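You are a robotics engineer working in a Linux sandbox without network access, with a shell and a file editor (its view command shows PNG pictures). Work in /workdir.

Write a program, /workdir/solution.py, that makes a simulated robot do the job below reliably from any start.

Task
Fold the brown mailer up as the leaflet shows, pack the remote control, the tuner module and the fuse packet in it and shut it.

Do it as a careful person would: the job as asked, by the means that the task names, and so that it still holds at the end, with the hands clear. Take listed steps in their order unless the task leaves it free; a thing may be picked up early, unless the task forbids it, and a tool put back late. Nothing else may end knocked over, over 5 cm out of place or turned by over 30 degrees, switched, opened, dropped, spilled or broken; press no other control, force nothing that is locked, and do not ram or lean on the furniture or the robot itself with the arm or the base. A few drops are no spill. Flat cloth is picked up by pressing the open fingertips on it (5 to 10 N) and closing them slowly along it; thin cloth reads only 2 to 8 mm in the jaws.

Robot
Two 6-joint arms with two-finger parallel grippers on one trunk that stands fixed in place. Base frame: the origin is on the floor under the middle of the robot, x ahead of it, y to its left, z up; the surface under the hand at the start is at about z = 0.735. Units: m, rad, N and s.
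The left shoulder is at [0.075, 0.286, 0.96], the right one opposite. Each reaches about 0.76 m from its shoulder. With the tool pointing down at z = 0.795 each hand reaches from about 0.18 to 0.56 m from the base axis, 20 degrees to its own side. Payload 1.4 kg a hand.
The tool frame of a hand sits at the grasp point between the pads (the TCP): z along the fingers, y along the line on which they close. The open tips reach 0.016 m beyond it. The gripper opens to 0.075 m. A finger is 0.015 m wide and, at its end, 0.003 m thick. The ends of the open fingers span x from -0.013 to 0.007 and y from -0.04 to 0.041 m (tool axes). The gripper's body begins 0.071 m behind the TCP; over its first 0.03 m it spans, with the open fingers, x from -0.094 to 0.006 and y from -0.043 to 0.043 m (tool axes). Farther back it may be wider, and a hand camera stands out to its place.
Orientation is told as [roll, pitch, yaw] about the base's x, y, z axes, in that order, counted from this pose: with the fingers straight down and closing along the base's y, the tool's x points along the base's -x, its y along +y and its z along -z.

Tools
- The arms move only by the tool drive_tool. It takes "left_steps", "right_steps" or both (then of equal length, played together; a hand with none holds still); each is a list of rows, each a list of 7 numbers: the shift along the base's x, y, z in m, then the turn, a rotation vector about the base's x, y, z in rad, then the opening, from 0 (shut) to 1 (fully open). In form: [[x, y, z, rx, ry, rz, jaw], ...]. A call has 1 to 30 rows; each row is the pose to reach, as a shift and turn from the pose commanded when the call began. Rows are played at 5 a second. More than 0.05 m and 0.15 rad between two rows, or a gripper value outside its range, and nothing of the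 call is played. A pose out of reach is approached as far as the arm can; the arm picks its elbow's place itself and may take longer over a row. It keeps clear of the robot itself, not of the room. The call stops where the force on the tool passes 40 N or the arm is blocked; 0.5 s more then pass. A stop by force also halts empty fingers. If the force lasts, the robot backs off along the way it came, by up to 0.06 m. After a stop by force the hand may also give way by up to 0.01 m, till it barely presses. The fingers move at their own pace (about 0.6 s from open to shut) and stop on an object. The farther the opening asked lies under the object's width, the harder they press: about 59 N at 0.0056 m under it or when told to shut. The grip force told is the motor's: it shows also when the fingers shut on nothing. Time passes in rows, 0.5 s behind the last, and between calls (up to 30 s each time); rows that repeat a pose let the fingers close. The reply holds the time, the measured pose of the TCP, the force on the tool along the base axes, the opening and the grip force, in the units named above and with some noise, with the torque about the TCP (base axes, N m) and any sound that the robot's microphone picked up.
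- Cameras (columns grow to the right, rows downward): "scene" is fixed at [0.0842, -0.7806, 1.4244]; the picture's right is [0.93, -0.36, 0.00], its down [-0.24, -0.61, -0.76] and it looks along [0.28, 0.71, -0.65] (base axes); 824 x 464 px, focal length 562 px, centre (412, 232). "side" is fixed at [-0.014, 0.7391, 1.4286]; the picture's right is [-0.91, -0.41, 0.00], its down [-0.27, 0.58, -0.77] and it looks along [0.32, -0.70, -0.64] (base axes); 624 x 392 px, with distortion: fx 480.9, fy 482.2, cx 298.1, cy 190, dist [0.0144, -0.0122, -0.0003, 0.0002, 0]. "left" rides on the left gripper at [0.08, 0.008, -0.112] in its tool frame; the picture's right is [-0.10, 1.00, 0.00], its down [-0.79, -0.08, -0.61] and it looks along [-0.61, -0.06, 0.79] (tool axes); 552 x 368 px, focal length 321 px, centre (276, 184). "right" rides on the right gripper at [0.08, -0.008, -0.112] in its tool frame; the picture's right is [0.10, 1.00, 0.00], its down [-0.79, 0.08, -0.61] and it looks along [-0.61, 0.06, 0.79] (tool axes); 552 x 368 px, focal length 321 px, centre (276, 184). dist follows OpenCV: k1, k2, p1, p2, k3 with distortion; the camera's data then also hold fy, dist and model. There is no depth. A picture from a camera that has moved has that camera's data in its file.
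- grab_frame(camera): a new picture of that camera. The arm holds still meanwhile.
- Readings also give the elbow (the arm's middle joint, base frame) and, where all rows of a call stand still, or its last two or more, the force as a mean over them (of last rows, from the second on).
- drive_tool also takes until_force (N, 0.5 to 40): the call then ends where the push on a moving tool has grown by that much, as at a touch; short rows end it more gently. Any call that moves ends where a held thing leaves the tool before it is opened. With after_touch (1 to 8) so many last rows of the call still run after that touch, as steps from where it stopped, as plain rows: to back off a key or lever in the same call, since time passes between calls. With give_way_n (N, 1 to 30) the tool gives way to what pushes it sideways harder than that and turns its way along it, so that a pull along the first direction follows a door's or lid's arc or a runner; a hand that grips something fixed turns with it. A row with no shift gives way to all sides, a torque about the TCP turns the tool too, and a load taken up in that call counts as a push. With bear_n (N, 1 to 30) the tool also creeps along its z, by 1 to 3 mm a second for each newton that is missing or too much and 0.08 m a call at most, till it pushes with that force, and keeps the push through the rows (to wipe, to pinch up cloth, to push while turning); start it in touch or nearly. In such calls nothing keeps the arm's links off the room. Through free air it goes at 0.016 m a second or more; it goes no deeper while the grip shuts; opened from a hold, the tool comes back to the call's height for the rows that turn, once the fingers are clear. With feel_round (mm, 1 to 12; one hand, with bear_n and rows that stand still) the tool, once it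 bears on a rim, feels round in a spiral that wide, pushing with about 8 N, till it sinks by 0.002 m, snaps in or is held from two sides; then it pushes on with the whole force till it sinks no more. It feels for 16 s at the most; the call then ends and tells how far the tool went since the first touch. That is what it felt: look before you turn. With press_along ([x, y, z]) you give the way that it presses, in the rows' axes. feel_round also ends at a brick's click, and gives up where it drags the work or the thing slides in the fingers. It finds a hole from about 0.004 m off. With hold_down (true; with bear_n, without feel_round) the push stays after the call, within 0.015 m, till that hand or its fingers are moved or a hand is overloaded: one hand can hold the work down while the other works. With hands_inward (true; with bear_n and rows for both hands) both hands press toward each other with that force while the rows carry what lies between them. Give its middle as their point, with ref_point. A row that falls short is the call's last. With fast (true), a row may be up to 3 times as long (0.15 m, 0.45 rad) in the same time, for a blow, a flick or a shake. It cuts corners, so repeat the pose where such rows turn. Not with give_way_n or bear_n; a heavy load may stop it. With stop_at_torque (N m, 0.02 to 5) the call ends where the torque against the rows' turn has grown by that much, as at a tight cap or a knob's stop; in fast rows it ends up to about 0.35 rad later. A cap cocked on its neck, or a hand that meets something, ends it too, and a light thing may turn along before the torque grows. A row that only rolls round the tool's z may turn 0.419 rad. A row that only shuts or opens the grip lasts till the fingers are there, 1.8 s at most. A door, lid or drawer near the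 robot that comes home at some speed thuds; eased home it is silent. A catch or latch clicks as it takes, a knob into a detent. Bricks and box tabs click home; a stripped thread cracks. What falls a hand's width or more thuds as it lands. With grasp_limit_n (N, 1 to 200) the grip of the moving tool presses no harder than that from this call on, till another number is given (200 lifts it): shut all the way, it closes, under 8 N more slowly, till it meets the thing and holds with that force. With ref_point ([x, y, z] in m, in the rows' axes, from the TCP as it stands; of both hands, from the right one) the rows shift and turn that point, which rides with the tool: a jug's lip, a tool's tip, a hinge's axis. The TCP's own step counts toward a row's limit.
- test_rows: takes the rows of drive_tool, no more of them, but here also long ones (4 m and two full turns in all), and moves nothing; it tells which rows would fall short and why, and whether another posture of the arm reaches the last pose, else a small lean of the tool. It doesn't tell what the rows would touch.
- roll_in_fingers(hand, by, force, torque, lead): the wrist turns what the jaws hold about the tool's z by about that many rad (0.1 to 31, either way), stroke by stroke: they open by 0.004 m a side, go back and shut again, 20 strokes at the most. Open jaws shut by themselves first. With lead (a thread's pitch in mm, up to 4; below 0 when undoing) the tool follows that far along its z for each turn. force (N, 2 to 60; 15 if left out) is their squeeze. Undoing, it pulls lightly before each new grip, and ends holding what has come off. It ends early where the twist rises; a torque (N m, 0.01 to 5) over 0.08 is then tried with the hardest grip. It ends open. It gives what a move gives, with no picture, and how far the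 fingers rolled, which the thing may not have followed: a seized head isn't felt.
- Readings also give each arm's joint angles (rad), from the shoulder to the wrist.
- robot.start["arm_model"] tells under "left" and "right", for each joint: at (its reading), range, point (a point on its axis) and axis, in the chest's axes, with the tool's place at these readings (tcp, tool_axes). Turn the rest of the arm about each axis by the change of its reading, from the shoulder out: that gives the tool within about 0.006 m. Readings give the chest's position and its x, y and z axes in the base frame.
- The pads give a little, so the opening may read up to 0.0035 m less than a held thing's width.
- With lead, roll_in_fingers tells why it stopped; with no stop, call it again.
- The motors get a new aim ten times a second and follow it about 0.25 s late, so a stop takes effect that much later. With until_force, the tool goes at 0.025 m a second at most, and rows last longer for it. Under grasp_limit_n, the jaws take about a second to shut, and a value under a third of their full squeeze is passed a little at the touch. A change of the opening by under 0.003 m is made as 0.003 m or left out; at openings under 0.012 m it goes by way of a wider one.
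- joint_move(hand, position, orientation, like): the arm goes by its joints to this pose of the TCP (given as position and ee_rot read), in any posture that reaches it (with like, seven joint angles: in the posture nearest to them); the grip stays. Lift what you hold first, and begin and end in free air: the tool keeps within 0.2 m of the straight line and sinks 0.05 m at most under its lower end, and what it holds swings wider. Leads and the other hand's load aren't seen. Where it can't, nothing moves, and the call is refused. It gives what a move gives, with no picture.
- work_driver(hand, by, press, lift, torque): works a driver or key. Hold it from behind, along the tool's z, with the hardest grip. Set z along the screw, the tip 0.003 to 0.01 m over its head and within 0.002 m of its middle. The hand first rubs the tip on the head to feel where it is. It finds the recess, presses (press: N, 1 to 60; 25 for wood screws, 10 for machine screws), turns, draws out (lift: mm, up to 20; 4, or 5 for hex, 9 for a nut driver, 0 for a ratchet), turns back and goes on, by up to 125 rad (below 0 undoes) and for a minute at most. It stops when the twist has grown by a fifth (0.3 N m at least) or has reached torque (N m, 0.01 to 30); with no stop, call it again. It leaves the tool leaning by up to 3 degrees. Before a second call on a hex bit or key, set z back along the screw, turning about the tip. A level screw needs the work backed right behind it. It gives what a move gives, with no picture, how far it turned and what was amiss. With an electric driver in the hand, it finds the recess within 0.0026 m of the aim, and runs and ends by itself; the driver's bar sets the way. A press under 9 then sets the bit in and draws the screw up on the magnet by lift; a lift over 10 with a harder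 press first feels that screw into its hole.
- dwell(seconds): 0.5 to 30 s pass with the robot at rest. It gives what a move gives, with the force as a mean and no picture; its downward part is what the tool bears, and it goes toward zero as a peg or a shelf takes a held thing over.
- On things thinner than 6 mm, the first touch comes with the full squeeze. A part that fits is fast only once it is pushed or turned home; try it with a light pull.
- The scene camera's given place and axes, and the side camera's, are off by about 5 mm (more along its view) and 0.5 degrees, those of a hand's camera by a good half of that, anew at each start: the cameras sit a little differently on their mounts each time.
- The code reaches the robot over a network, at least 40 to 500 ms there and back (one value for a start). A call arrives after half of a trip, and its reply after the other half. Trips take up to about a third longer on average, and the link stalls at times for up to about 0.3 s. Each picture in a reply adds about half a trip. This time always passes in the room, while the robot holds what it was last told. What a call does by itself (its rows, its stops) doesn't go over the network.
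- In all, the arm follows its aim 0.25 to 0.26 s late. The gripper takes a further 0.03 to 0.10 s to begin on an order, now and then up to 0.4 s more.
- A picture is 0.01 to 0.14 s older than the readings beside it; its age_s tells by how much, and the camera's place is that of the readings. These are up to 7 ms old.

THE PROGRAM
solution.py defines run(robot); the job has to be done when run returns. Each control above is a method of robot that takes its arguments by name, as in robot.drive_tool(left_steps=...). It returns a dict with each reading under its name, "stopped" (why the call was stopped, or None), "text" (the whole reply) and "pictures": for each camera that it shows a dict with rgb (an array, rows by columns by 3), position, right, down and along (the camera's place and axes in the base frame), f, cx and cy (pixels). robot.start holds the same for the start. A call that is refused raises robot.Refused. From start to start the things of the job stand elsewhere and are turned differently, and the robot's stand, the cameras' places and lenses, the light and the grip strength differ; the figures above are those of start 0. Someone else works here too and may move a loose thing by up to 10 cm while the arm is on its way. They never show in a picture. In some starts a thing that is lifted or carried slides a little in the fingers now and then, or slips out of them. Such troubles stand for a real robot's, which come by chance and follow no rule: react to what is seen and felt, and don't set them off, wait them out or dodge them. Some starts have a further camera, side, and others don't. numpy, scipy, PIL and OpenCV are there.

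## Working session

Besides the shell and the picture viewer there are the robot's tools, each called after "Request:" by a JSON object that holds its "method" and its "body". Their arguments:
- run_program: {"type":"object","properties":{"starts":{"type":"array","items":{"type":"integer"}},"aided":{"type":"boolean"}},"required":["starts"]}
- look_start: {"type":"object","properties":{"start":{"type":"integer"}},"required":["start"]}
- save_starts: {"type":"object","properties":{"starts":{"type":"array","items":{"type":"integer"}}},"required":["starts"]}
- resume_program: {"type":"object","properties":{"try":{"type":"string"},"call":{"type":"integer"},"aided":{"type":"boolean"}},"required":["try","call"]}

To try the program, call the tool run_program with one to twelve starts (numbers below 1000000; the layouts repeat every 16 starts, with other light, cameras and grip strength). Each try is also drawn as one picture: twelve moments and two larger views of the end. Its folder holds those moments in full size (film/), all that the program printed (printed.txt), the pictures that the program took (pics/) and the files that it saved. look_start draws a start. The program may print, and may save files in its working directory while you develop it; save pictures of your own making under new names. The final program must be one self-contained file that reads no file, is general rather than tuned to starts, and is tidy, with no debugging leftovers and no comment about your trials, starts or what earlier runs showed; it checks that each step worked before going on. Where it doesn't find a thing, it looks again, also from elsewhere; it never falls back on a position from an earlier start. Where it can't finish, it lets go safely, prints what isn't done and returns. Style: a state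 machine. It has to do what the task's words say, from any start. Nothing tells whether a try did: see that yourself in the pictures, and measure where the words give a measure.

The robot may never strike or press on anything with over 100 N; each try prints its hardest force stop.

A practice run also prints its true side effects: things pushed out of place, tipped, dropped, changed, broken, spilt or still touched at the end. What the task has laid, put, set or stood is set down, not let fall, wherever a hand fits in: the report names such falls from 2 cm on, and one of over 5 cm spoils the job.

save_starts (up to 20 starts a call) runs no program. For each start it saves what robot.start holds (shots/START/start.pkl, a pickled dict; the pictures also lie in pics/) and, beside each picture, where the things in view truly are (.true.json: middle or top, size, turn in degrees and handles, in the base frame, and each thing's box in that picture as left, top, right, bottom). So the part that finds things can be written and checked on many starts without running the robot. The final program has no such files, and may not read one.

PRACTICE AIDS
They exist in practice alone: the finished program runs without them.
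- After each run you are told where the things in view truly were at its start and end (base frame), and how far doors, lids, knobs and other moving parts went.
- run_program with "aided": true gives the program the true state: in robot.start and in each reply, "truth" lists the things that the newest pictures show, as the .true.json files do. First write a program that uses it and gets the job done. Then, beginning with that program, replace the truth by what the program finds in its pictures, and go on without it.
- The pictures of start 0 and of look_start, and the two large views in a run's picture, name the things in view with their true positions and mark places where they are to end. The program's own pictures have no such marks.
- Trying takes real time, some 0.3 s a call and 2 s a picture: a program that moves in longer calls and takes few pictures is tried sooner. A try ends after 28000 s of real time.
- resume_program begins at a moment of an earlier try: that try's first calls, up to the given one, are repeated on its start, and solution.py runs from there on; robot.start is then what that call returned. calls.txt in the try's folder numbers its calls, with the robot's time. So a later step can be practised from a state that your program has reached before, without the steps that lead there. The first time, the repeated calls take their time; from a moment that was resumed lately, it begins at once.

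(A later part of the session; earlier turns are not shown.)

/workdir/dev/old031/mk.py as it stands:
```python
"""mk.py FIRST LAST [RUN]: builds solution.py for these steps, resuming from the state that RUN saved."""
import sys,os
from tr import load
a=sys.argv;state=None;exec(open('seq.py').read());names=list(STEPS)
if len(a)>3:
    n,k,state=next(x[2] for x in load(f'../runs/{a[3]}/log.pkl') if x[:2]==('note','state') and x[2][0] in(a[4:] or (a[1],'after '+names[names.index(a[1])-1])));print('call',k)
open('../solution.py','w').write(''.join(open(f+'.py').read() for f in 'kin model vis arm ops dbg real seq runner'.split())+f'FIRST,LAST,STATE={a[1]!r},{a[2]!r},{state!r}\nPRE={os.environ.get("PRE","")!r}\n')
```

```bash
cd /workdir/dev && sed -n 400,710p ops.py
```

```text
                grip(52, None))
        self.rig.pose = np.array([LID_X, np.clip(self.rig.pose[1], -0.02, 0.02), 0.0])
        self.go(HANDS, grip(52, None, speed=0.06), grip(47, None), Way(gap=0.04, rows=3), grip(100, None))
        self.park(HANDS)
        self.see()


class Packing(Work):
    """The handwork that brings the things into the tray."""

    def locate(self, views, name, centre, reach, floor=BOARD_Z, **limits):
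        """Where a thing lies on a floor of this height and its yaw, or None."""
        top, shape = floor + THINGS[name][2], Shape(self.figures())
        for view in views:
            shape.cover(view, top)
        found = find_thing(views, name, np.append(centre[:2], top), np.broadcast_to(reach, 2), **limits)
        return found and (np.append(found[0][:2], floor + 0.002), found[1])

    def in_tray(self, name, level):
        return self.locate(self.rig.views(), name, self.rig.pose, (0.04, 0.07), BOARD_Z + CARD + LAYER * level)

    def search(self, name):
        """Yields likely places of a thing on the board, as the hands' cameras see it from one lookout after another."""
        barred = [(self.rig.pose, 0.085)]
        for i, (lookout, gap) in enumerate(LOOKOUTS):
            if lookout is not None:
                self.go(HANDS, Way(lookout, along(-12, 14), gap, speed=0.25, swing=True))
            found = self.locate(self.rig.views(HANDS), name, self.rig.board.mean(0), (0.245, 0.56),
                                least=0.34 - 0.025 * i, barred=barred)
            if found:
                yield found
                barred.append((found[0], 0.03))

    def room(self, hand, q, gap=0.075):
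        """How far an arm in this posture keeps off the tray and its upright lid."""
        (centres, radii), (origin, B) = self.rig.arms[hand].balls(q, gap), place(self.rig.pose)
        beyond = np.abs((centres - origin) @ B - TRAY_BLOCKS[:, :1]) - TRAY_BLOCKS[:, 1:]
        return (np.linalg.norm(np.maximum(beyond, 0), axis=2) - radii).min()

    def travel(self, hand, p, R, gap=None, speed=0.25):
        """Lifts a hand and swings it to a pose beside the tray, by as wide a detour as it takes to keep off the lid."""
        def least_room(ways):
            try:
                return min(0.03, *(self.room(hand, q, opening) for (q, _, opening), in self.rig.sample({hand: ways})))
            except Trouble:
                return -1

        here = self.rig.at(hand, True)[0]
        here[2] = max(here[2], 0.1 if here[1] < 0.12 else 0.045)
        wide = [(np.maximum(here, (-1, y, 0)), np.maximum(p, (-1, y, 0))) for y in (-1, 0.24, 0.28, 0.32, 0.36)]
        self.go(hand, *max(([Way(here), Way(a), Way(b, R, gap, speed=speed, swing=True), Way(p, swing=True)]
                            for a, b in wide), key=least_room))

    def withdraw(self, hand):
        self.travel(hand, at(-30, 290, 150), along(25, 6))
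        self.park(hand, 0)

    def choose_grasp(self, hand, spot, yaw):
        """The most upright grasp across a lying thing and the axes with which it goes into the tray, or None."""
        rig = self.rig
        outward = unit([spot[0] - 0.06, spot[1] - 0.3 * SIDE[hand], 0])
        options = [(abs(lean - 5) + 2.5 * abs(tilt) - 4 * np.cos(yaw + turn) - 5000 * spare, lean, tilt, turn, spare)
                   for lean in range(-25, 46, 5) for tilt in range(-30, 31, 5) for turn in (0, np.pi)
                   for spare in (0.02, 0.004, -0.012)]
        for _, lean, tilt, turn, spare in sorted(options):
            R, beyond = rz(yaw + turn) @ across(tilt, lean), spot + spare * outward
            postures = (rig.arms[hand].solve(p + z * Z, R, 0.1) for p in (spot, beyond) for z in (0, 0.05))
            if ((spot + HAND_PARTS @ R.T)[:, 0].min() > 0.17 + spare
                    and all(q is not None and self.room(hand, q) > spare for q in postures)
                    and rig.reaches(hand, *(Way(p, along(lean, 12)) for p in (BESIDE_TRAY, OVER_TRAY)), margin=0)):
                return (*rig.own(hand, spot, R), along(lean, 12))
        return None

    def look_closely(self, hand, name, found):
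        """Checks the place of a thing from just above it; gives the place as it is seen there, or None."""
        def free(p, R):
            return rig.reaches(hand, Way(p, R)) and self.room(hand, rig.posture(hand, Way(p, R))) > 0.015

        rig, length = self.rig, THINGS[name][1]
        for _ in range(3):
            spot, grasp = found[0], self.choose_grasp(hand, *found)
            if not grasp:
                return None
            p, R, _ = grasp
            above, aside = p - 0.07 * R[:, 2] + 0.005 * Z, unit(R[:, 0] * (1, 1, 0))
            places = (above + shift * aside for shift in (length / 2 - 0.04, 0, -0.02))
            self.travel(hand, next((view for view in places if free(view, R)), p + 0.05 * Z), R, 0.075)
            found = self.locate([rig.look(hand)], name, spot, 0.11) or self.locate(rig.views([hand]), name, spot, 0.13)
            if not found or np.linalg.norm(found[0] - spot) < 0.016:
                break
        return found

    def pick(self, name):
        """Takes a thing up from the board. Gives the hand and its axes for the tray, or None if it is not there."""
        for found in self.search(name):
            hand = "left" if found[0][1] > self.rig.pose[1] else "right"
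            self.park(OTHER[hand], 0)
            self.go(hand, Way(at(-30, 290, 150), speed=0.25))
            found = self.look_closely(hand, name, found)
            grasp = found and self.choose_grasp(hand, *found)
            if grasp:
                (p, R, over_tray), width = grasp, THINGS[name][0]
                p = p + sole(R) + abs(R[2, 1]) * width / 2 * Z
                self.travel(hand, p + 0.04 * Z, R, speed=0.12)
                self.held = (hand, name, self.rig.arms[hand].tip(self.rig.posture(hand, Way(p, R), -1)))
                self.go(hand, Way(p + 0.015 * Z), Way(p, speed=0.04), Way(gap=width - 0.007, rows=3), Way(rows=2),
                        Way(p + 0.02 * Z, speed=0.06))
                self.check_held()
                return hand, over_tray
            self.withdraw(hand)
        return None

    def feels(self, hand, name):
        return abs(self.rig.arms[hand].gap_read - THINGS[name][0]) < 0.0045

    def check_held(self):
        hand, name, _ = self.held
        if not self.feels(hand, name):
            raise Trouble(f"the {name} is not squarely in the jaws")

    def put_back(self):
        """Sets a thing that is still in the jaws down where it was taken, and draws the hand back."""
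        hand, name, spot = self.held
        p, R = self.rig.own(hand, *spot)
        if THINGS[name][0] - 0.0045 < self.rig.arms[hand].gap_read < 0.073:
            self.travel(hand, p + 0.045 * Z, R, speed=0.12)
            self.go(hand, Way(p + 0.015 * Z), Way(p + 0.002 * Z, speed=0.03), Way(gap=0.075, rows=3))
        self.held = None
        self.withdraw(hand)

    def carry_in(self, hand, R):
        """Brings the held thing over the tray."""
        self.travel(hand, BESIDE_TRAY, R, speed=0.15)
        self.check_held()
        self.see()
        self.carried.add(self.held[1])
        self.go(hand, Way(BESIDE_TRAY, R), Way(OVER_TRAY, speed=0.15))
        self.check_held()

    def lay(self, hand, name, level, R):
        """Sets the held thing down in the middle of the tray; tells whether the jaws still felt it there."""
        rest = at(8, 0, 9 + 16 * level) + sole(R)
        self.go(hand, Way(rest + 0.012 * Z), Way(rest, speed=0.025), Way(rows=2))
        felt, self.held = self.feels(hand, name), None
        self.go(hand, Way(gap=THINGS[name][0] + 0.009), Way(rows=2), Way(OVER_TRAY),
                Way(at(-30, 150, 120), speed=0.25))
        self.park(hand, 0)
        self.see()
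        return felt

    def straighten(self, name, level):
        """Moves a thing to the middle of the tray if it is seen to lie in the way of the lid's wings or flap."""
        width, length, _ = THINGS[name]
        for _ in range(3):
            found = self.in_tray(name, level)
            if not found:
                return
            p, R = self.rig.own("left", found[0], rz(found[1] % np.pi - np.pi / 2))
            if np.all((np.abs(p) + np.abs(R) @ [width / 2, length / 2, 0])[:2] < (0.042, 0.081)):
                return
            p, R = p + sole(along(5, 12)) + 0.004 * Z, R @ along(5, 12)
            self.go("left", Way(at(-30, 150, 120), R, width + 0.022, speed=0.25, swing=True), Way(OVER_TRAY),
                    Way(p + 0.025 * Z), Way(p, speed=0.04), Way(gap=width - 0.007, rows=3), Way(rows=2),
                    Way(p + 0.008 * Z), Way(at(8, 0, 20 + 16 * level), along(5, 12), speed=0.04))
            self.lay("left", name, level, along(5, 12))


class Closing(Work):
    """The handwork on the lid."""

    def edge_grip(self, panel, point, slant, angles, back=0.0, **more):
        """Waypoint of a hand whose jaws take the lid's flap or wing between them, from above and outside."""
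        angles = {"back": 90, **angles}
        slant = np.radians(slant)
        R = folded(angles)[panel][0] @ rz(slant) @ tool(-X, Y)
        return Way(on(panel, point, angles) - back * R[:, 2], R, **more)

    def crease_wings(self):
        """Turns each wing in while the other hand holds the lid by the other wing."""
        def grip(wing, back=0.0, **more):
            return self.edge_grip("left wing", at(184, 122, 1.5), 70, {"left wing": wing}, back, **more)

        self.go(HANDS, grip(0, 0.06, gap=0.06, speed=0.25, swing=True), grip(0), Way(gap=0, rows=4), Way(force=-3 * Z))
        self.check_card(HANDS)
        for hand in HANDS:
            self.go(hand, *[grip(a, force=-3 * Z, torque=0.14 * Z) for a in np.linspace(0, 110, 9)[1:]],
                    Way(force=-3 * Z, torque=0.14 * Z, rows=2), *[grip(a, force=-3 * Z) for a in (95, 80, 65, 52)])
        self.go(HANDS, Way(gap=0.024, rows=2), grip(52, 0.05))
        self.park(HANDS, 0)
        self.see({"left wing": 51, "right wing": 51}, 21)

    def flap_grip(self, flap, lid=0.0, back=0.0, **more):
        """Waypoint of a hand on the tuck flap, turned with it as far as the wrist goes."""
        spot, turn = at(286, 35, 1.5), np.clip(flap + lid, 0, 74 - 0.75 * max(lid, 0))
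        R = self.edge_grip("flap", spot, 50, {"flap": turn}).R
        return Way(on("flap", spot, {"back": 90, "lid": lid, "flap": flap}) - back * R[:, 2], R, **more)

    def take_flap(self, hand):
        """Takes the tuck flap in the jaws and draws the lid upright; gives the flap's angle."""
        grip, flap, lid = self.flap_grip, self.angles["flap"], self.angles["lid"]
        self.go(hand, Way(at(-10, 200, 250), speed=0.25),
                grip(flap, lid, 0.065, gap=0.075 if lid > 12 else 0.06, speed=0.25, swing=True), grip(flap, lid),
                Way(gap=0, rows=4), grip(flap, lid / 2, speed=0.08), grip(flap, speed=0.08))
        self.check_card(hand)
        return flap

    def flatten_wing(self, hand):
        """Pinches a wing flat on the lid, so that it stays square to it; the other hand holds the box by its flap."""
        def pin(wing, off=0.0):
            tip = on("left wing", at(180, 130, -off), {"back": 90, "left wing": wing})
            gap, R = min(0.07, 0.062 - tip[0] + 0.016 * (wing < 110)), along(np.interp(wing, (60, 150), (58, 72)))
            return Way(tip + X * gap / 2, R, gap, speed=0.08)

        holder, start = OTHER[hand], min(self.angles[hand + " wing"], 50)
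        flap = self.take_flap(holder)
        self.go(holder, Way(force=-4.5 * Z, rows=2))
        self.go(hand, Way(at(38, 170, 145), along(55), 0.03, speed=0.2, swing=True), pin(start, 14),
                *[pin(a) for a in (*np.linspace(start, 105, 5), 120, 135, 150, 165)], Way(rows=15))
        self.go(hand, *[pin(a, 4) for a in (140, 115, 90)], Way(at(30, 150, 145)))
        self.go(holder, Way(rows=2), Way(gap=0.05, rows=2), self.flap_grip(flap, 0, 0.065, swing=True))
        self.park(HANDS, 0)
        self.see({hand + " wing": 91}, 17)

    def crease_flap(self, hand, force):
        """Turns the flap over in the jaws as far as the wrist goes, then pushes it on with the upper finger."""
        def push(flap, gap, share=1.0, rows=2):
            R, load = grip(72).R, share * force * (np.interp(flap, (74, 100), (0.08, 0.3)) * X - Z)
            upper = R[:, 1] * np.sign(R[2, 1]) * (gap - 3) / 2000
            return Way(grip(flap).p - upper, R, gap / 1000, load, speed=0.06, rows=rows)

        grip, turning = self.flap_grip, np.linspace(self.take_flap(hand), 74, 8)
        self.go(hand, *[grip(a, force=(0.5, 0, -4.5), torque=-0.16 * Y) for a in turning])
        self.go(hand, push(74, 14), push(85, 24), push(98, 32), push(110, 36), push(110, 36, rows=3))
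        self.go(hand, push(90, 32, 0.4), push(74, 30, 0), grip(58), grip(58, 0, 0.06),
                Way(at(-40, 190, 230), speed=0.25))
        self.park(hand, 0)
        self.see({"lid": 0, "flap": 55}, 23)

    def tuck(self, hand):
        """Takes the lid's end between the fingertips: one bends the flap in while the other leads the lid down."""
        def corner(lid, flap, pitch, force, spare=0.0, spot=283):
            angles, R = {"back": 90, "lid": lid, "flap": flap}, along(np.interp(flap, (60, 105), (44, 32)), pitch)
            tip, crease = on("flap", at(spot, 20, 0), angles), on("lid", at(237, 20, 0), angles)
            normal = folded(angles)["lid"][0][:, 2]
            gap = (tip - crease) @ normal / -(R[:, 1] @ normal) + spare
            backward = np.interp(flap, (55, 90), (0, 0.28)) * (pitch == 0)
            return Way(tip + R[:, 1] * gap / 2 + sole(along(32)), R, gap, force * (backward * X - Z), speed=0.06)

        def press(lid, force, off=0.0):
            R = along(32)
            p = on("lid", at(208, 20, -off), {"back": 90, "lid": lid})
            return Way(p - 0.03 * X + sole(R), R, 0.06, -force * Z, speed=0.06)

        lid, flap = self.angles["lid"], self.angles["flap"]
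        first = corner(lid, flap, 0, 0, 0.016, 288)
        bending = [(lid + 2, a) for a in np.linspace(flap, 108, 6)[1:]]
        self.go(hand, Way(first.p + at(0, 115, 14), first.R, first.gap, speed=0.25, swing=True),
                Way(first.p + at(4, 0, 12)), first,
                *[corner(b, a, 0, min(4.5, (a - flap) / 6), 0.014, 288) for b, a in bending],
                corner(lid + 4, 116, 0, 4.5, 0.006, 285), *[corner(lid + 7, 119, 0, 4.5)] * 2)
        self.see({"lid": lid + 10, "flap": 120}, 6)
        p, R = self.rig.at(hand)
        reach = p - R[:, 1] * self.rig.arms[hand].gap_read / 2 - sole(R) - on("lid", at(237, 20, 0), self.angles)
        bent = np.degrees(np.arctan2(-reach[0], reach[2])) - self.angles["lid"]
        if bent < 113 or np.hypot(reach[0], reach[2]) < 0.035:
            self.go(hand, *[corner(b, a, 0, 0, 0.02, 288) for b, a in bending[::-1]], Way(first.p + at(0, 115, 14)))
            self.angles.update({"lid": lid + 8, "flap": 58})
            raise Trouble("the flap did not bend far enough")
        self.go(hand, *[corner(a, 119, 0.6 * a, 3.5, -0.002) for a in np.linspace(lid + 18, 46, 4)],
                *[corner(a, 119, 0.6 * a, 2.5, -0.003) for a in (54, 60, 64)])
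        self.go(hand, press(69, 3), press(80, 5), press(91, 8), Way(force=-10 * Z, rows=10),
                press(90, 0), press(90, 0, 50))
        self.park(hand)

    def see_lid(self):
        """Measures the lid, starting from half open: a shut lid's rim would also fit the rim of an open tray."""
        self.see(dict(zip(LID, (50, 50, 90, 90))), 25)
        if self.angles["lid"] > 72:
            self.see(dict.fromkeys(LID, 90), 36)

    def press_lid(self, hand):
        """Presses the front of a lid that is not quite home."""
        R = along(25, 3)
        p = at(-32, 10, 73) + sole(R)
        self.go(hand, Way(p + 0.07 * Z, R, 0, speed=0.25, swing=True), Way(p + 0.03 * Z),
                Way(p, force=-6 * Z, speed=0.05), Way(force=-18 * Z, rows=4), Way(force=-18 * Z, rows=5),
                Way(rows=2), Way(p + 0.04 * Z))
        self.park(hand)
        self.see()

    def reopen(self, hand, back):
        """Pushes the lid by its flap this far back past upright, while the other hand presses a side wall down."""
        def push(lid, force=0.0, off=0.0):
            edge = on("flap", at(301, 25, 3), {"back": 90, "lid": lid, "flap": flap})
            return Way(edge + 0.022 * R[:, 2] - off * X, R, 0, (force, 0, force * max(lid, 0) / 80), speed=0.07)

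        start, flap, R, away = self.angles["lid"], self.angles["flap"], along(45, 12), at(-36, 150, 100)
        first = push(start, 0, 0.02).p
        self.go(OTHER[hand], Way(away, along(50), 0, speed=0.25, swing=True), *landing(at(-36, 91, 71), 12))
        self.go(hand, Way(first + at(0, 110, 30), R, 0, speed=0.25, swing=True), Way(first),
                *[push(a, 2) for a in np.linspace(start, -back, 12) if self.rig.reaches(hand, push(a))],
                Way(force=2 * X, rows=8), *[push(a, 0, 0.015) for a in (0, 15, 30)], Way(at(-70, 160, 190), speed=0.25))
        self.go(OTHER[hand], Way(rows=2), Way(away))
        self.park(HANDS, 0)
        self.see(dict(zip(LID, (5, flap, 92, 92))), 20)
```

```bash
cd /workdir/dev && cat arm.py
```

```text
# ---------------------------------------------------------------- the arms
STIFFNESS = np.array([80.0, 80.0, 80.0, 10.0, 10.0, 10.0])
PLAY = np.array([0.007, 0.009, 0.009, 0.023, 0.018, 0.018])
PLAY_PER_LOAD = np.array([0, 0.0021, 0.0021, 0, 0, 0])
LAG = np.array([0, 0, 0, 0.42, 0.42, 0.42])
BACKLASH = 0.0022
MOST_ROWS = 30
MIRROR = np.array([1, -1, 1])
TIP = np.array([0.0, 0.0, 0.015])
HAND_BALLS = 1e-3 * np.array([(0, 1, 8, 8), (-5, 2, -16, 13), (-17, 6, -48, 22), (-9, 40, -82, 24), (-72, 28, -84, 24)])
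ERROR_SPREAD = np.array([0.008, 0.012, 0.012, 0.06, 0.04, 0.04, 0.03, 0.03, 0.012] + [0.004] * 3 + [0.005] * 3)


class Trouble(Exception):
    """A step cannot go on as planned."""


def listed(hands):
    return [hands] if hands in HANDS else list(hands)


def row_size(hand, a, b):
    """The step between two commands, as a share of the longest row allowed."""
    (p0, R0), (p1, R1) = fk(hand, a), fk(hand, b)
    return max(np.linalg.norm(p1 - p0) / 0.048, np.linalg.norm(rlog(R1 @ R0.T)) / 0.146)


class Way:
    """A waypoint of the fingertips in the mailer's frame, with the force and torque that they exert there.

    Place, axes and opening carry over where left out. With swing the joints turn evenly, else the tips go straight.
    """

    def __init__(self, p=None, R=None, gap=None, force=(0, 0, 0), torque=(0, 0, 0), speed=0.12, swing=False, rows=1):
        self.p, self.R, self.gap, self.load = p, R, gap, np.array([force, torque], float)
        self.speed, self.swing, self.rows = speed, swing, rows

    def mirrored(self):
        return Way(None if self.p is None else self.p * MIRROR,
                   None if self.R is None else self.R * np.outer(MIRROR, MIRROR),
                   self.gap, self.load[0] * MIRROR, -self.load[1] * MIRROR, self.speed, self.swing, self.rows)


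class Arm:
    """One arm: the errors of its readings, and the commands that bring the fingertips where they are wanted."""

    def __init__(self, hand, start):
        self.hand, self.side = hand, SIDE[hand]
        self.errors, self.misfit, self.sights, self.mount_seen = np.zeros(15), 0.0, [], None
        self.parked = self.unsure = False
        self.read(start)
        self.restart(self.q)
        self.gap = self.gap_read
        p, R = fk(hand, self.q)
        view = View(start["pictures"][hand])
        self.mount_p, self.mount_R = R.T @ (view.C - p), R.T @ view.R

    def read(self, reply):
        self.q = joints_from_reading(self.hand, reply[self.hand + "_joint angles"])
        self.gap_read = reply[self.hand + "_finger_gap"]

    def restart(self, q):
        self.command = self.wanted = self.aim = q
        self.heading, self.load = np.zeros(6), np.zeros((2, 3))

    def tcp(self, q, errors=None):
        errors = self.errors if errors is None else errors
        p, R = fk(self.hand, q + errors[:6])
        return p + errors[6:9], R

    def tip(self, q=None):
        p, R = self.tcp(self.q - BACKLASH * self.heading if q is None else q)
        return p + R @ TIP, R

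    def solve(self, p, R, margin=0.03):
        """Joint readings at which the fingertips truly have this pose, or None if they are out of range."""
        q = ik(self.hand, p - R @ TIP - self.errors[6:9], R)
        if q is None:
            return None
        q = q - self.errors[:6]
        return q if np.all(q > Q_LOW + margin) and np.all(q < Q_HIGH - margin) else None

    def balls(self, q, gap):
        """The centres and radii of balls that fill out the arm and its hand."""
        joints, axes, p, R = chain(self.hand, q + self.errors[:6])
        rods = limbs(joints, axes, p, R)
        hand = HAND_BALLS[:, :3] + np.outer(HAND_BALLS[:, 2] > -0.06, [0, gap / 2, 0])
        centres = [np.linspace(a, b, 6) for a, b, _ in rods] + [p + hand @ R.T, p + hand * MIRROR @ R.T]
        radii = np.append(np.repeat([radius for _, _, radius in rods], 6), np.tile(HAND_BALLS[:, 3], 2))
        return np.vstack(centres) + self.errors[6:9], radii

    def camera(self, q, errors):
        p, R = self.tcp(q, errors)
        return p + R @ (self.mount_p + errors[9:12]), R @ rexp(errors[12:]) @ self.mount_R

    def learn(self, view, info):
        """Refits the errors of the readings with one more measured place of the hand's camera."""
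        spread = np.linalg.inv(info) + np.diag(np.repeat([0.0012, 0.004], 3) ** 2)
        self.sights.append((view.q, view.C, view.R, np.linalg.cholesky(np.linalg.inv(spread)).T))
        self.refit()

    def refit(self):
        def misses(errors):
            out = [errors / ERROR_SPREAD]
            if self.mount_seen is not None:
                out.append((self.mount_p + errors[9:12] - self.mount_seen) / 0.0007)
            for q, C, R, weight in self.sights:
                C_model, R_model = self.camera(q, errors)
                out.append(weight @ np.append(C_model - C, rlog(R_model @ R.T)))
            return np.concatenate(out)

        fit = least_squares(misses, self.errors, x_scale=ERROR_SPREAD, loss="soft_l1", f_scale=2.5, max_nfev=8)
        self.errors, self.misfit = fit.x, fit.cost

    def lead(self, q, load):
        """The command that brings the soft, rubbing joints to q while the fingertips exert a force and a torque."""
        step = q - self.aim
        self.heading = np.clip(self.heading + step / 0.002, -1, 1)
        self.aim, self.load = q, load
        points, axes, p, R = chain(self.hand, q + self.errors[:6])
        push = ((np.cross(p + R @ TIP - points, load[0]) + load[1]) * axes).sum(1)
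        play = PLAY + BACKLASH + PLAY_PER_LOAD * np.abs(push - gravity_torque(points, axes, R))
        return np.clip(q + play * self.heading + LAG * step + push / STIFFNESS, Q_LOW + 0.012, Q_HIGH - 0.012)

    def row(self, step):
        (p0, R0), (p, R) = fk(self.hand, self.command), fk(self.hand, step[:6])
        return [*(p - p0).tolist(), *rlog(R @ R0.T).tolist(), float(np.clip(step[6] / 0.075, 0, 1))]


class Rig:
    """Both arms and the cameras, worked in the frame of the mailer, which is mirrored for the right hand."""

    def __init__(self, robot):
        self.robot = robot
        self.arms = {hand: Arm(hand, robot.start) for hand in HANDS}
        self.pose, self.board = np.zeros(3), None
        self.fixed = {name: None for name in robot.start["pictures"] if name not in HANDS}
        self.greys = {}
        self.heard = ""

    def take(self, reply):
        for arm in self.arms.values():
            arm.read(reply)
        self.heard += reply["text"]
        return reply

    def resync(self, hand):
        """Gives the arm a known command again, at the place where it stands."""
        arm = self.arms[hand]
        p, R = fk(hand, np.clip(arm.q, Q_LOW + 0.06, Q_HIGH - 0.06))
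        self.take(self.robot.joint_move(hand=hand, position=p.tolist(),
                                        orientation=Rot.from_matrix(R @ DOWN).as_euler("xyz").tolist()))
        arm.restart(ik(hand, p, R))
        arm.unsure = False

    def own(self, hand, p, R):
        """A place and axes of the robot's frame as a hand's waypoints give them."""
        (origin, B), m = place(self.pose), MIRROR ** (hand == "right")
        return B.T @ (p - origin) * m, B.T @ R * np.outer(m, m)

    def at(self, hand, aimed=False):
        """Place and axes of a hand's fingertips, as read or as last aimed."""
        arm = self.arms[hand]
        return self.own(hand, *arm.tip(arm.aim if aimed else None))

    def posture(self, hand, way, margin=0.06):
        """The joints at a waypoint, or None if it is out of reach."""
        (origin, B), way = place(self.pose), way if hand == "left" else way.mirrored()
        return self.arms[hand].solve(B @ way.p + origin, B @ way.R, margin)

    def reaches(self, hand, *ways, margin=0.06):
        return all(self.posture(hand, way, margin) is not None for way in ways)

    def stretch(self, arm, way, state):
        """The straight piece from state to a waypoint: its rows needed, its sampler and its end."""
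        origin, B = place(self.pose)
        q0, load0, gap0 = state
        p0, R0 = arm.tip(q0)
        p1 = p0 if way.p is None else B @ way.p + origin
        R1 = R0 if way.R is None else B @ way.R
        if way.swing:
            outward = unit(p1 - chain(arm.hand, q0)[0][0])
            nearby = p1 + np.outer((0, -0.008, 0.008, -0.016, 0.016, -0.024, -0.032), outward)
            p1 = next((p for p in nearby if arm.solve(p, R1, -0.06) is not None), p1)
        load1, gap1, turn = way.load @ B.T, gap0 if way.gap is None else way.gap, rlog(R1 @ R0.T)

        def joints(u):
            q = arm.solve(p0 + u * (p1 - p0), rexp(u * turn) @ R0, -0.1)
            if q is None:
                raise Trouble(f"the {arm.hand} hand does not reach {np.round(p1, 3)}")
            return q

        q1 = joints(1)

        def sampler(u):
            q = q0 + u * (q1 - q0) if way.swing else joints(u)
            return q, load0 + u * (load1 - load0), gap0 + u * (gap1 - gap0)

        rows = max(way.rows, 5 * np.linalg.norm(p1 - p0) / way.speed, np.linalg.norm(turn) / 0.135)
        return int(np.ceil(rows)), sampler, (q1, load1, gap1)

    def sample(self, ways):
        """Joints, load and opening of each hand, row by row along its waypoints."""
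        ways = {self.arms[hand]: [way if hand == "left" else way.mirrored() for way in ways[hand]] for hand in ways}
        states, samples = [(arm.aim, arm.load, arm.gap) for arm in ways], []
        for together in zip(*ways.values()):
            rows, samplers, states = zip(*map(self.stretch, ways, together, states))
            samples += [[sampler((i + 1) / max(rows)) for sampler in samplers] for i in range(max(rows))]
        return samples

    def go(self, hands, *ways):
        """Takes one hand or both through the same waypoints."""
        self.move(dict.fromkeys(listed(hands), ways))

    def move(self, ways):
        """Takes each hand through its own waypoints; the hands pass theirs together."""
        arms, samples, plan = [self.arms[hand] for hand in ways], self.sample(ways), []
        for sample in samples + samples[-1:]:
            for arm, (q, load, gap) in zip(arms, sample):
                arm.wanted, arm.gap, arm.parked = arm.lead(q, load), gap, False
            plan.append([np.append(arm.wanted, arm.gap) for arm in self.arms.values()])
        self.play(np.array(plan), arms)

    def play(self, plan, moving):
        """Sends both arms' commands and openings. A stop unloads both arms, which then take up their plan gently."""
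        arms, stops, single = list(self.arms.values()), 0, 0
        while len(plan):
            rows, last = [], np.array([np.append(arm.command, gap) for arm, gap in zip(arms, plan[0, :, 6])])
            for step in plan:
                n = 1 + int(max(row_size(arm.hand, a[:6], b[:6]) for arm, a, b in zip(arms, last, step)))
                rows += list(np.linspace(last, step, n + 1)[1:])
                last = step
            plan, steps, count = np.array(rows), {}, 1 if single > 0 else MOST_ROWS
            for j, arm in enumerate(arms):
                if arm in moving or not np.allclose(arm.command, arm.wanted):
                    steps[arm.hand + "_steps"] = [arm.row(row) for row in plan[:count, j]]
            reply = self.take(self.robot.drive_tool(**steps))
            why = reply["stopped"]
            for arm, row in zip(arms, plan[:count][-1]):
                arm.command = row[:6]
                if why or arm.hand + " hand out of reach" in reply["text"]:
                    arm.command, arm.unsure = arm.q, True
            if not why:
                plan, single = plan[count:], single - 1
                continue
            stops += 1 if "left the tool" in why else 3
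            if stops >= 8:
                for arm in arms:
                    arm.restart(arm.q)
                raise Trouble(why.split(";")[0])
            plan = plan[min(int(re.search(r"row (\d+)", why + " row 1")[1]), len(plan)) - 1:]
            here = np.array([np.append(arm.q, gap) for arm, gap in zip(arms, plan[0, :, 6])])
            single = 7 if "blocked" in why else 0
            plan = np.concatenate([np.linspace(here, plan[0], max(single, 3) + 1)[1:-1], plan])

    def look(self, camera):
        """A new picture, with its camera where it truly is and the robot's own parts hidden."""
        view = View(self.robot.grab_frame(camera=camera)["pictures"][camera])
        view.grey, view.board = self.greys.get(camera), self.board
        view.loose = (0.0015, 0.006) if camera in HANDS else (0.001, 0.001)
        if camera in HANDS:
            arm = self.arms[camera]
            R = view.R @ arm.mount_R.T
            q = ik(camera, view.C - R @ arm.mount_p, R)
            arm.q = arm.q if q is None else q
            view.q = arm.q - BACKLASH * arm.heading
            view.C, view.R = arm.camera(view.q, arm.errors)
        elif self.fixed[camera]:
            view.C, view.R = self.fixed[camera]
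        for hand, arm in self.arms.items():
            joints, axes, p, R = chain(hand, arm.q + arm.errors[:6])
            joints, p = joints + arm.errors[6:9], p + arm.errors[6:9]
            view.hide_gripper(p, R, arm.gap_read, 3 if hand != camera else 24 if arm.mount_seen is None else 6)
            if hand != camera:
                view.hide_arm(joints, axes, p, R)
        return view

    def calibrate(self):
        """Finds the flat blank and measures the arms and the cameras against it. Tells whether that worked."""
        for hand, arm in self.arms.items():
            arm.sights, arm.mount_seen = [], None
            self.resync(hand)
        self.pose = search_blank(self.look("scene"), (0.4, 0), 0.25, np.radians(np.arange(-24, 25, 3)))
        origin, B = place(self.pose)
        self.board = BOARD @ B.T + origin
        back = np.array([0.36 - self.pose[0], -self.pose[1], 0])
        seen = {hand: [] for hand in HANDS}
        for p, z, x in (((0.0, 0.14, 0.17), (0.1, -0.15, -1), (-1, 0.7, 0)),
                        ((-0.02, 0.10, 0.11), (0.0, -0.8, -1), (-1, 0, 0)),
                        ((0.08, 0.11, 0.11), (0.5, -0.5, -1), (-0.4, 1, 0)),
                        ((0.03, 0.15, 0.12), (-0.05, -0.2, -1), (0.3, 1, 0)),
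                        ((-0.05, 0.21, 0.18), (0.15, -0.35, -1), (-0.4, 1, 0))):
            spots = {"left": p + 0.6 * back, "right": p + 0.6 * MIRROR * back}
            self.move({hand: [Way(spots[hand], tool(z, x), 0.075, speed=0.22, swing=True)] for hand in HANDS})
            for hand, arm in self.arms.items():
                view = self.look(hand)
                seen[hand].append(view)
                if len(arm.sights) < 2:
                    found = search_blank(view, self.pose[:2], 0.08, self.pose[2] + np.radians(np.arange(-9, 10, 3)))
                    (o1, B1), (o0, B0) = place(found), place(self.pose)
                    view.C, view.R = B0 @ B1.T @ (view.C - o1) + o0, B0 @ B1.T @ view.R
                info = fit_camera(view, self.pose, (24, 16, 10, 6, 4, 3, 2, 2))
                if info is not None:
                    arm.learn(view, info)
                    self.greys[hand] = board_tint(view, self.pose)
        for hand, arm in self.arms.items():
            arm.mount_seen = find_tips(seen[hand], arm.mount_p, arm.mount_R)
            arm.refit()
        for camera in self.fixed:
            view = self.look(camera)
            if fit_camera(view, self.pose, (12, 8, 6, 4, 3, 2, 2), (0.008, 0.012)) is not None:
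                self.fixed[camera], self.greys[camera] = (view.C, view.R), board_tint(view, self.pose)
        return all(len(arm.sights) > 2 and arm.mount_seen is not None and arm.misfit < 40 for arm in self.arms.values())

    def views(self, hands=()):
        """Pictures from the fixed cameras, the parked hands and these hands."""
        cameras = [name for name in self.greys if name not in HANDS or name in hands or self.arms[name].parked]
        return [self.look(camera) for camera in cameras]
```

```bash
cd /workdir && cat runs/044_start312/printed.txt; echo ----; cat runs/044_start322/printed.txt; ls runs/044_start312/pics | grep png | tail -60 | tr '\n' ' '; echo; cat dev/pp.py; tail -60 runs/044_start322/calls.txt | cut -c1-200
```

```text
packing the three things: the fuse packet is not squarely in the jaws
packing the three things: the fuse packet is seen neither in the tray nor within reach
packing the three things: the fuse packet is seen neither in the tray nor within reach
packing the three things: the fuse packet is seen neither in the tray nor within reach
Not done: packing the three things; bending the lid's wings; bending the tuck flap; shutting the lid
----
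locking the other side wall: stopped in row 1 (left hand): the arm was blocked (hand on something outside)
locking the other side wall: the jaws have missed the card
locking the other side wall: the jaws have missed the card
locking the other side wall: the jaws have missed the card
Not done: locking the other side wall; setting the tray straight; packing the three things; bending the lid's wings; bending the tuck flap; shutting the lid
346_scene.png 347_side.png 349_left.png 350_right.png 351_scene.png 352_side.png 356_right.png 357_left.png 358_right.png 359_scene.png 360_side.png 364_left.png 365_right.png 366_scene.png 367_side.png 369_left.png 370_right.png 371_scene.png 372_side.png 374_left.png 375_right.png 376_scene.png 377_side.png 381_left.png 382_right.png 383_scene.png 384_side.png 385_left.png 386_right.png 387_scene.png 388_side.png 390_left.png 391_right.png 392_scene.png 393_side.png 395_left.png 396_right.png 397_scene.png 398_side.png 400_left.png 401_right.png 402_scene.png 403_side.png 407_right.png 408_left.png 409_right.png 410_scene.png 411_side.png 415_left.png 416_right.png 417_scene.png 418_side.png 420_left.png 421_right.png 422_scene.png 423_side.png 425_left.png 426_right.png 427_scene.png 428_side.png 
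"""pp.py RUNsSTART n ...: the program's pictures nearest before these picture numbers, one row each -> ../v.png"""
import sys,glob,cv2,numpy as np
d='../runs/'+sys.argv[1].replace('s','_start')+'/pics/';rows=[]
for n in sys.argv[2:]:
    row=[]
    for cam in('scene','left','right'):
        f=max((f for f in glob.glob(d+'*_'+cam+'.png') if int(f[len(d):].split('_')[0])<=int(n)));im=cv2.imread(f)
        im=cv2.resize(im[60:360,190:640] if cam=='scene' else im,(420,280),interpolation=cv2.INTER_AREA);im=np.clip(im*(215/np.percentile(im,97)),0,255).astype(np.uint8);cv2.putText(im,f[len(d):],(4,14),0,.5,(0,255,255),1);row.append(im)
    rows.append(np.hstack(row))
cv2.imwrite('../v.png',np.vstack(rows))
208 440.3 s drive_tool
209 441.2 s drive_tool
210 442.1 s drive_tool
211 443.1 s drive_tool
212 444.0 s drive_tool
213 445.1 s drive_tool
214 446.0 s drive_tool
215 447.9 s drive_tool
216 452.4 s drive_tool
217 453.4 s drive_tool
218 454.3 s drive_tool
219 455.2 s drive_tool
220 456.1 s drive_tool
221 457.0 s drive_tool
222 457.9 s drive_tool
223 459.2 s drive_tool
224 460.1 s drive_tool
225 461.0 s drive_tool
226 461.9 s drive_tool
227 463.1 s drive_tool
228 464.1 s drive_tool
229 465.0 s drive_tool
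230 466.3 s drive_tool
231 468.4 s drive_tool
232 472.6 s drive_tool
233 473.6 s joint_move
234 474.5 s joint_move
235 474.7 s grab_frame
236 475.0 s grab_frame
237 475.3 s grab_frame
238 475.6 s grab_frame
239 482.8 s drive_tool
240 483.0 s grab_frame
241 483.3 s grab_frame
242 483.7 s grab_frame
243 489.5 s drive_tool
244 491.8 s drive_tool
245 495.9 s drive_tool
246 496.1 s grab_frame
247 496.4 s grab_frame
248 496.7 s grab_frame
249 497.1 s grab_frame
250 504.1 s drive_tool
251 504.3 s grab_frame
252 504.6 s grab_frame
253 504.9 s grab_frame
254 511.0 s drive_tool
255 513.3 s drive_tool
256 517.9 s drive_tool
257 518.1 s grab_frame
258 518.4 s grab_frame
259 518.7 s grab_frame
260 519.1 s grab_frame
261 526.0 s drive_tool
262 526.2 s grab_frame
263 526.5 s grab_frame
264 526.9 s grab_frame
265 532.9 s drive_tool
266 535.6 s drive_tool
267 540.0 s drive_tool
```

```bash
cd /workdir && sed -n 165,234p runs/044_start322/calls.txt | tr '\n' ';' | sed 's/drive_tool/d/g;s/grab_frame/g/g'; echo; ls runs/044_start312/pics | grep png | sed -n '/^30/,/^35/p' | tr '\n' ' '; cd dev; python3 pp.py 044s312 322 332 342 357
```

```text
165 324.5 s d;166 325.4 s d;167 326.6 s d;168 326.8 s g;169 327.1 s g;170 333.2 s d;171 334.6 s d;172 338.7 s d;173 339.6 s joint_move;174 339.8 s g;175 340.1 s g;176 340.4 s g;177 347.5 s d;178 353.9 s d;179 354.1 s g;180 354.4 s g;181 354.7 s g;182 362.0 s d;183 364.6 s d;184 370.1 s d;185 371.4 s d;186 376.9 s d;187 382.4 s d;188 384.1 s d;189 388.3 s d;190 389.2 s joint_move;191 389.4 s g;192 389.7 s g;193 390.0 s g;194 396.5 s d;195 402.8 s d;196 403.0 s g;197 403.3 s g;198 403.6 s g;199 411.4 s d;200 413.9 s d;201 415.8 s d;202 419.6 s d;203 423.0 s d;204 424.3 s d;205 430.0 s d;206 435.5 s d;207 439.4 s d;208 440.3 s d;209 441.2 s d;210 442.1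 s d;211 443.1 s d;212 444.0 s d;213 445.1 s d;214 446.0 s d;215 447.9 s d;216 452.4 s d;217 453.4 s d;218 454.3 s d;219 455.2 s d;220 456.1 s d;221 457.0 s d;222 457.9 s d;223 459.2 s d;224 460.1 s d;225 461.0 s d;226 461.9 s d;227 463.1 s d;228 464.1 s d;229 465.0 s d;230 466.3 s d;231 468.4 s d;232 472.6 s d;233 473.6 s joint_move;234 474.5 s joint_move;
300_scene.png 301_side.png 305_right.png 306_left.png 307_right.png 308_scene.png 309_side.png 313_left.png 314_right.png 315_scene.png 316_side.png 318_left.png 319_right.png 320_scene.png 321_side.png 323_left.png 324_right.png 325_scene.png 326_side.png 330_left.png 331_right.png 332_scene.png 333_side.png 334_left.png 335_right.png 336_scene.png 337_side.png 339_left.png 340_right.png 341_scene.png 342_side.png 344_left.png 345_right.png 346_scene.png 347_side.png 349_left.png 350_right.png 
```

View /workdir/v.png

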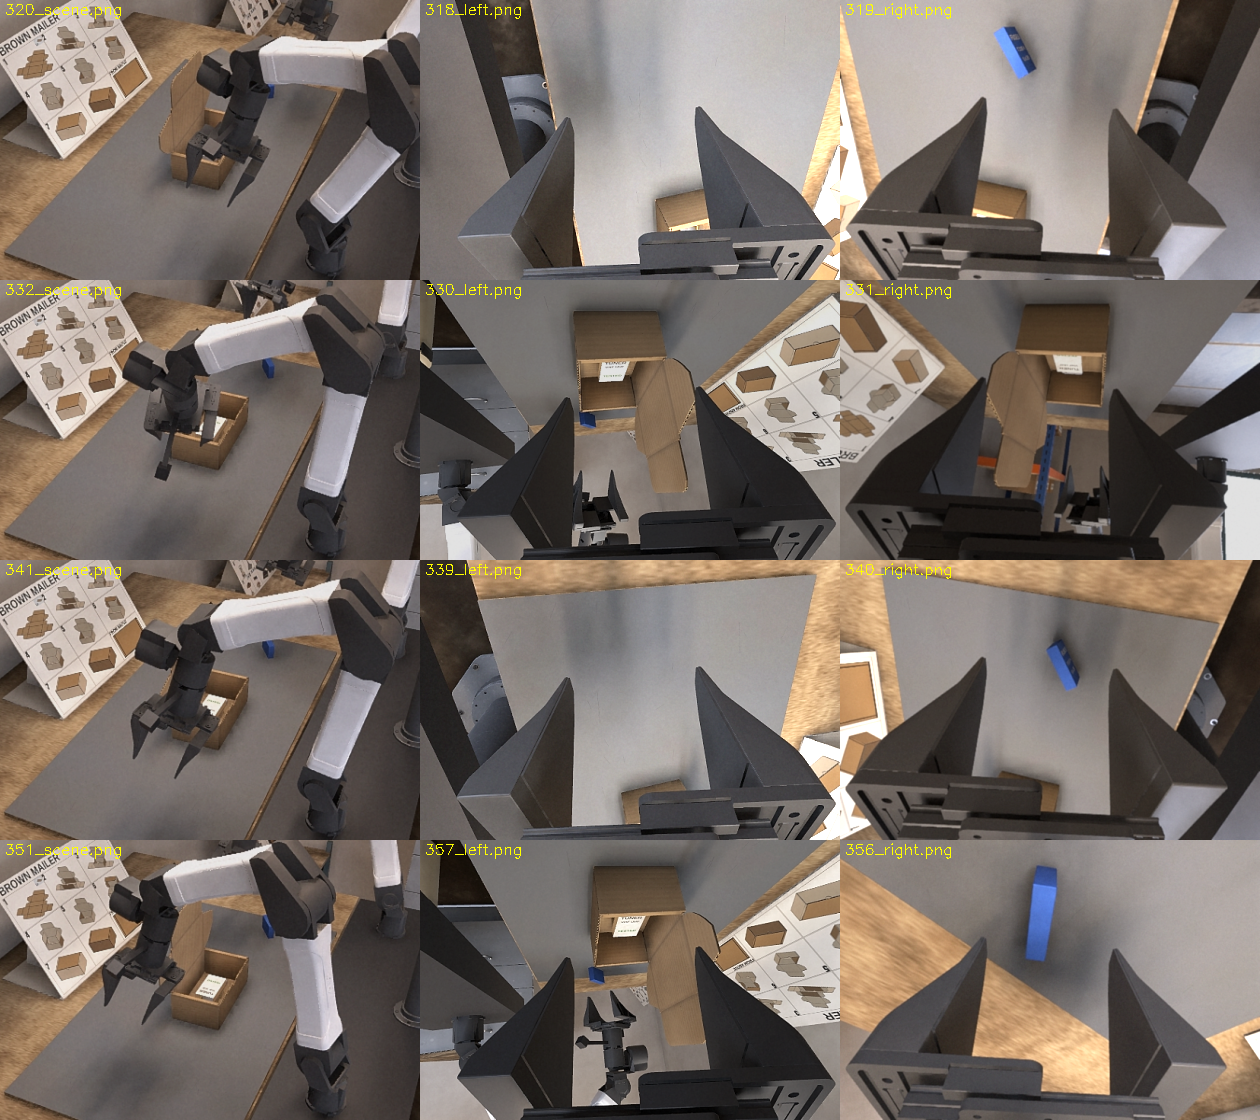

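```bash
cd /workdir && sed -n 255,310p runs/044_start312/calls.txt | tr '\n' ';' | sed 's/drive_tool/d/g;s/grab_frame/g/g'; echo; ls runs/044_start312/pics | grep png | sed -n '/^25/,/^30/p' | tr '\n' ' '; cd dev; python3 pp.py 044s312 265 275 282 290
```

```text
255 451.6 s g;256 452.7 s g;257 452.8 s g;258 453.0 s g;259 453.2 s g;260 456.4 s d;261 456.5 s g;262 456.7 s g;263 456.8 s g;264 457.0 s g;265 459.1 s d;266 459.2 s g;267 459.4 s g;268 459.6 s g;269 459.9 s g;270 462.4 s d;271 462.5 s g;272 462.8 s g;273 462.9 s g;274 463.1 s g;275 466.9 s d;276 468.1 s d;277 473.4 s d;278 473.5 s g;279 473.7 s g;280 473.9 s g;281 474.0 s g;282 474.2 s g;283 479.7 s d;284 481.9 s d;285 484.5 s d;286 484.6 s g;287 484.8 s g;288 484.9 s g;289 485.2 s g;290 487.9 s d;291 488.0 s g;292 488.1 s g;293 488.3 s g;294 488.5 s g;295 491.7 s d;296 491.8 s g;297 491.9 s g;298 492.1 s g;299 492.3 s g;300 496.0 s d;301 498.0 s d;302 500.6 s d;303 500.7 s g;304 500.9 s g;305 501.1 s g;306 501.2 s g;307 502.2 s g;308 502.4 s g;309 502.5 s g;310 502.7 s g;
250_scene.png 251_side.png 256_left.png 257_right.png 258_scene.png 259_side.png 260_left.png 261_right.png 262_scene.png 263_side.png 264_left.png 265_right.png 266_scene.png 267_side.png 271_right.png 279_left.png 280_right.png 281_scene.png 282_side.png 283_left.png 284_right.png 285_scene.png 286_side.png 288_left.png 289_right.png 290_scene.png 291_side.png 293_left.png 294_right.png 295_scene.png 296_side.png 298_left.png 299_right.png 300_scene.png 
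```

View /workdir/v.png

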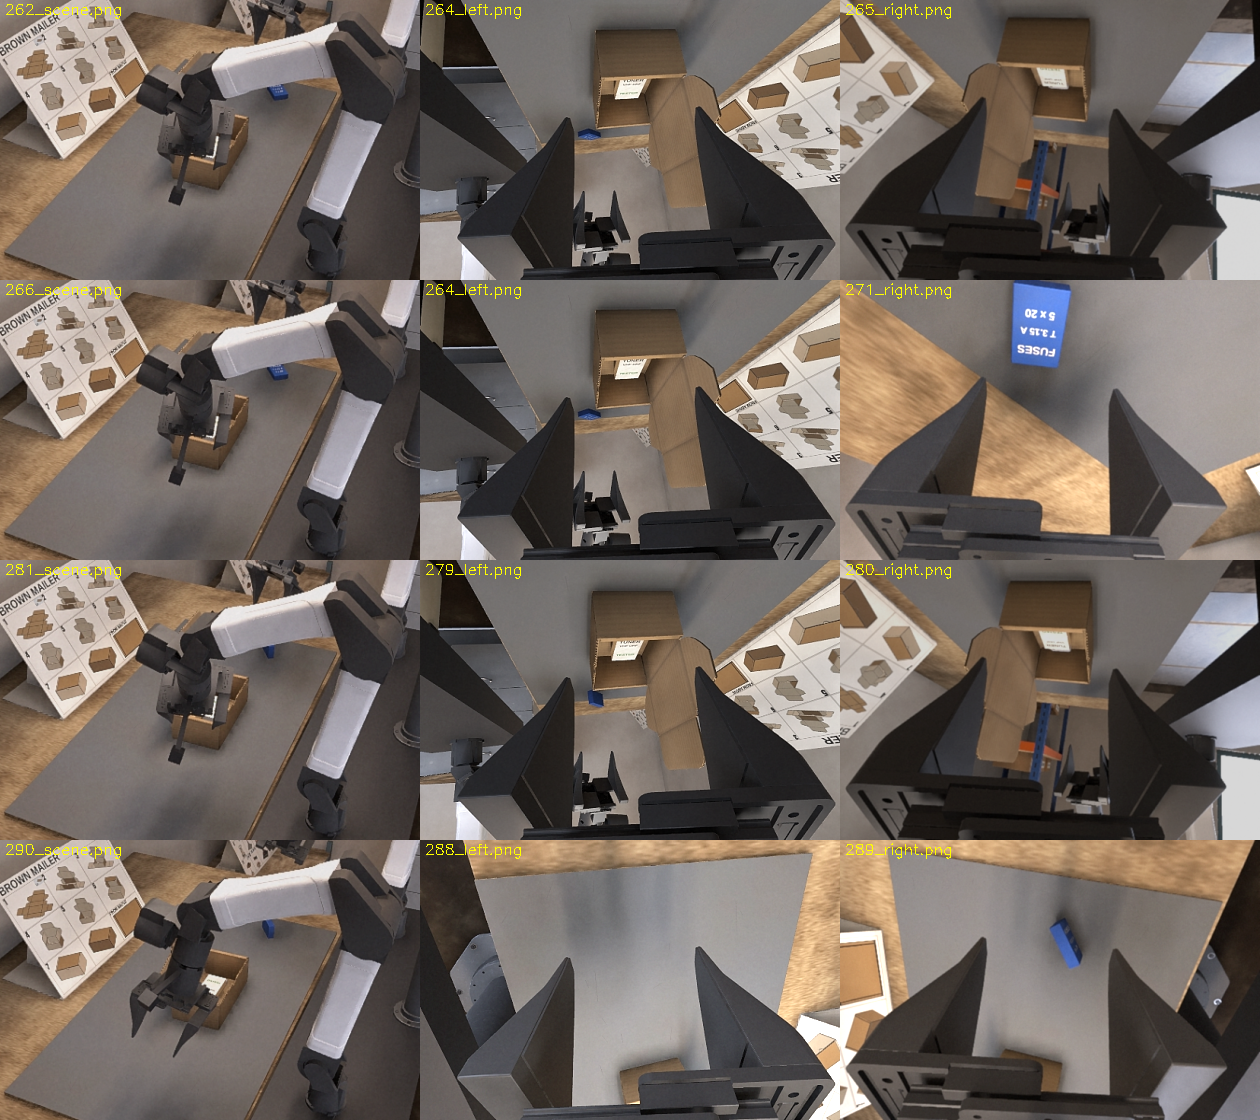

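```bash
cd /workdir && sed -n 236,256p runs/044_start312/calls.txt | tr '\n' ';' ; echo; head -3 runs/044_start312/calls.txt; ls runs/044_start312/ runs/044_start312/film; cat dev/mk.py; cat dev/lg.sh
```

```text
236 423.6 s grab_frame;237 423.8 s grab_frame;238 424.0 s grab_frame;239 424.1 s grab_frame;240 424.3 s grab_frame;241 424.5 s grab_frame;242 426.8 s drive_tool;243 428.0 s drive_tool;244 433.1 s drive_tool;245 433.2 s grab_frame;246 435.1 s drive_tool;247 438.6 s drive_tool;248 444.1 s drive_tool;249 446.3 s drive_tool;250 448.4 s drive_tool;251 451.0 s drive_tool;252 451.1 s grab_frame;253 451.3 s grab_frame;254 451.5 s grab_frame;255 451.6 s grab_frame;256 452.7 s grab_frame;
1 0.8 s joint_move
2 1.7 s joint_move
3 1.8 s grab_frame
runs/044_start312/:
calls.txt
film
film.png
pics
printed.txt
solution.py

runs/044_start312/film:
00_0s.png
01_76s.png
02_154s.png
03_275s.png
04_385s.png
05_448s.png
06_488s.png
07_506s.png
08_534s.png
09_552s.png
10_572s.png
11_599s.png
"""mk.py FIRST LAST [RUN [K]]: builds solution.py for these states, resuming from the Kth start of FIRST in RUN. mk.py final: the real one."""
import sys,os
from tr import load
a=sys.argv;state=None;parts=''.join(open(f+'.py').read() for f in 'kin model vis fit things arm ops job'.split())
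if len(a)>3:
    n,k,state=[x[2] for x in load('../runs/%s/log.pkl'%a[3].replace('s','_start')) if x[:2]==('note','state') and x[2][0]==a[1]][int(a[4]) if len(a)>4 else 0];print('call',k)
if a[1]!='final':parts+=open('dbg.py').read()+open('real.py').read()+f'FIRST,LAST,STATE={a[1]!r},{a[2]!r},{state!r}\nPRE={os.environ.get("PRE","")!r}\n'
compile(parts,'solution','exec');open('../solution.py','w').write(parts)
# lg.sh RUN [lines] [pattern]: compact logs of all starts of a run
for d in /workdir/runs/$(echo $1 | sed 's/s/_start/; s/^[0-9]*$/&*/'); do echo "-- $(basename $d)"; sed -E 's/\(the readings.*//; s/; the commanded pose is now the measured one//; s/stopped in //; s/the force on the tool passed its limit at//; s/the held thing left the tool/left/' $d/log.txt | grep -v '==' | grep -vE '^[0-9]+ [a-z_]+ \([^)]*\) $' | grep -E "${3:-.}" | tail -n ${2:-99} | cut -c1-220; done
```

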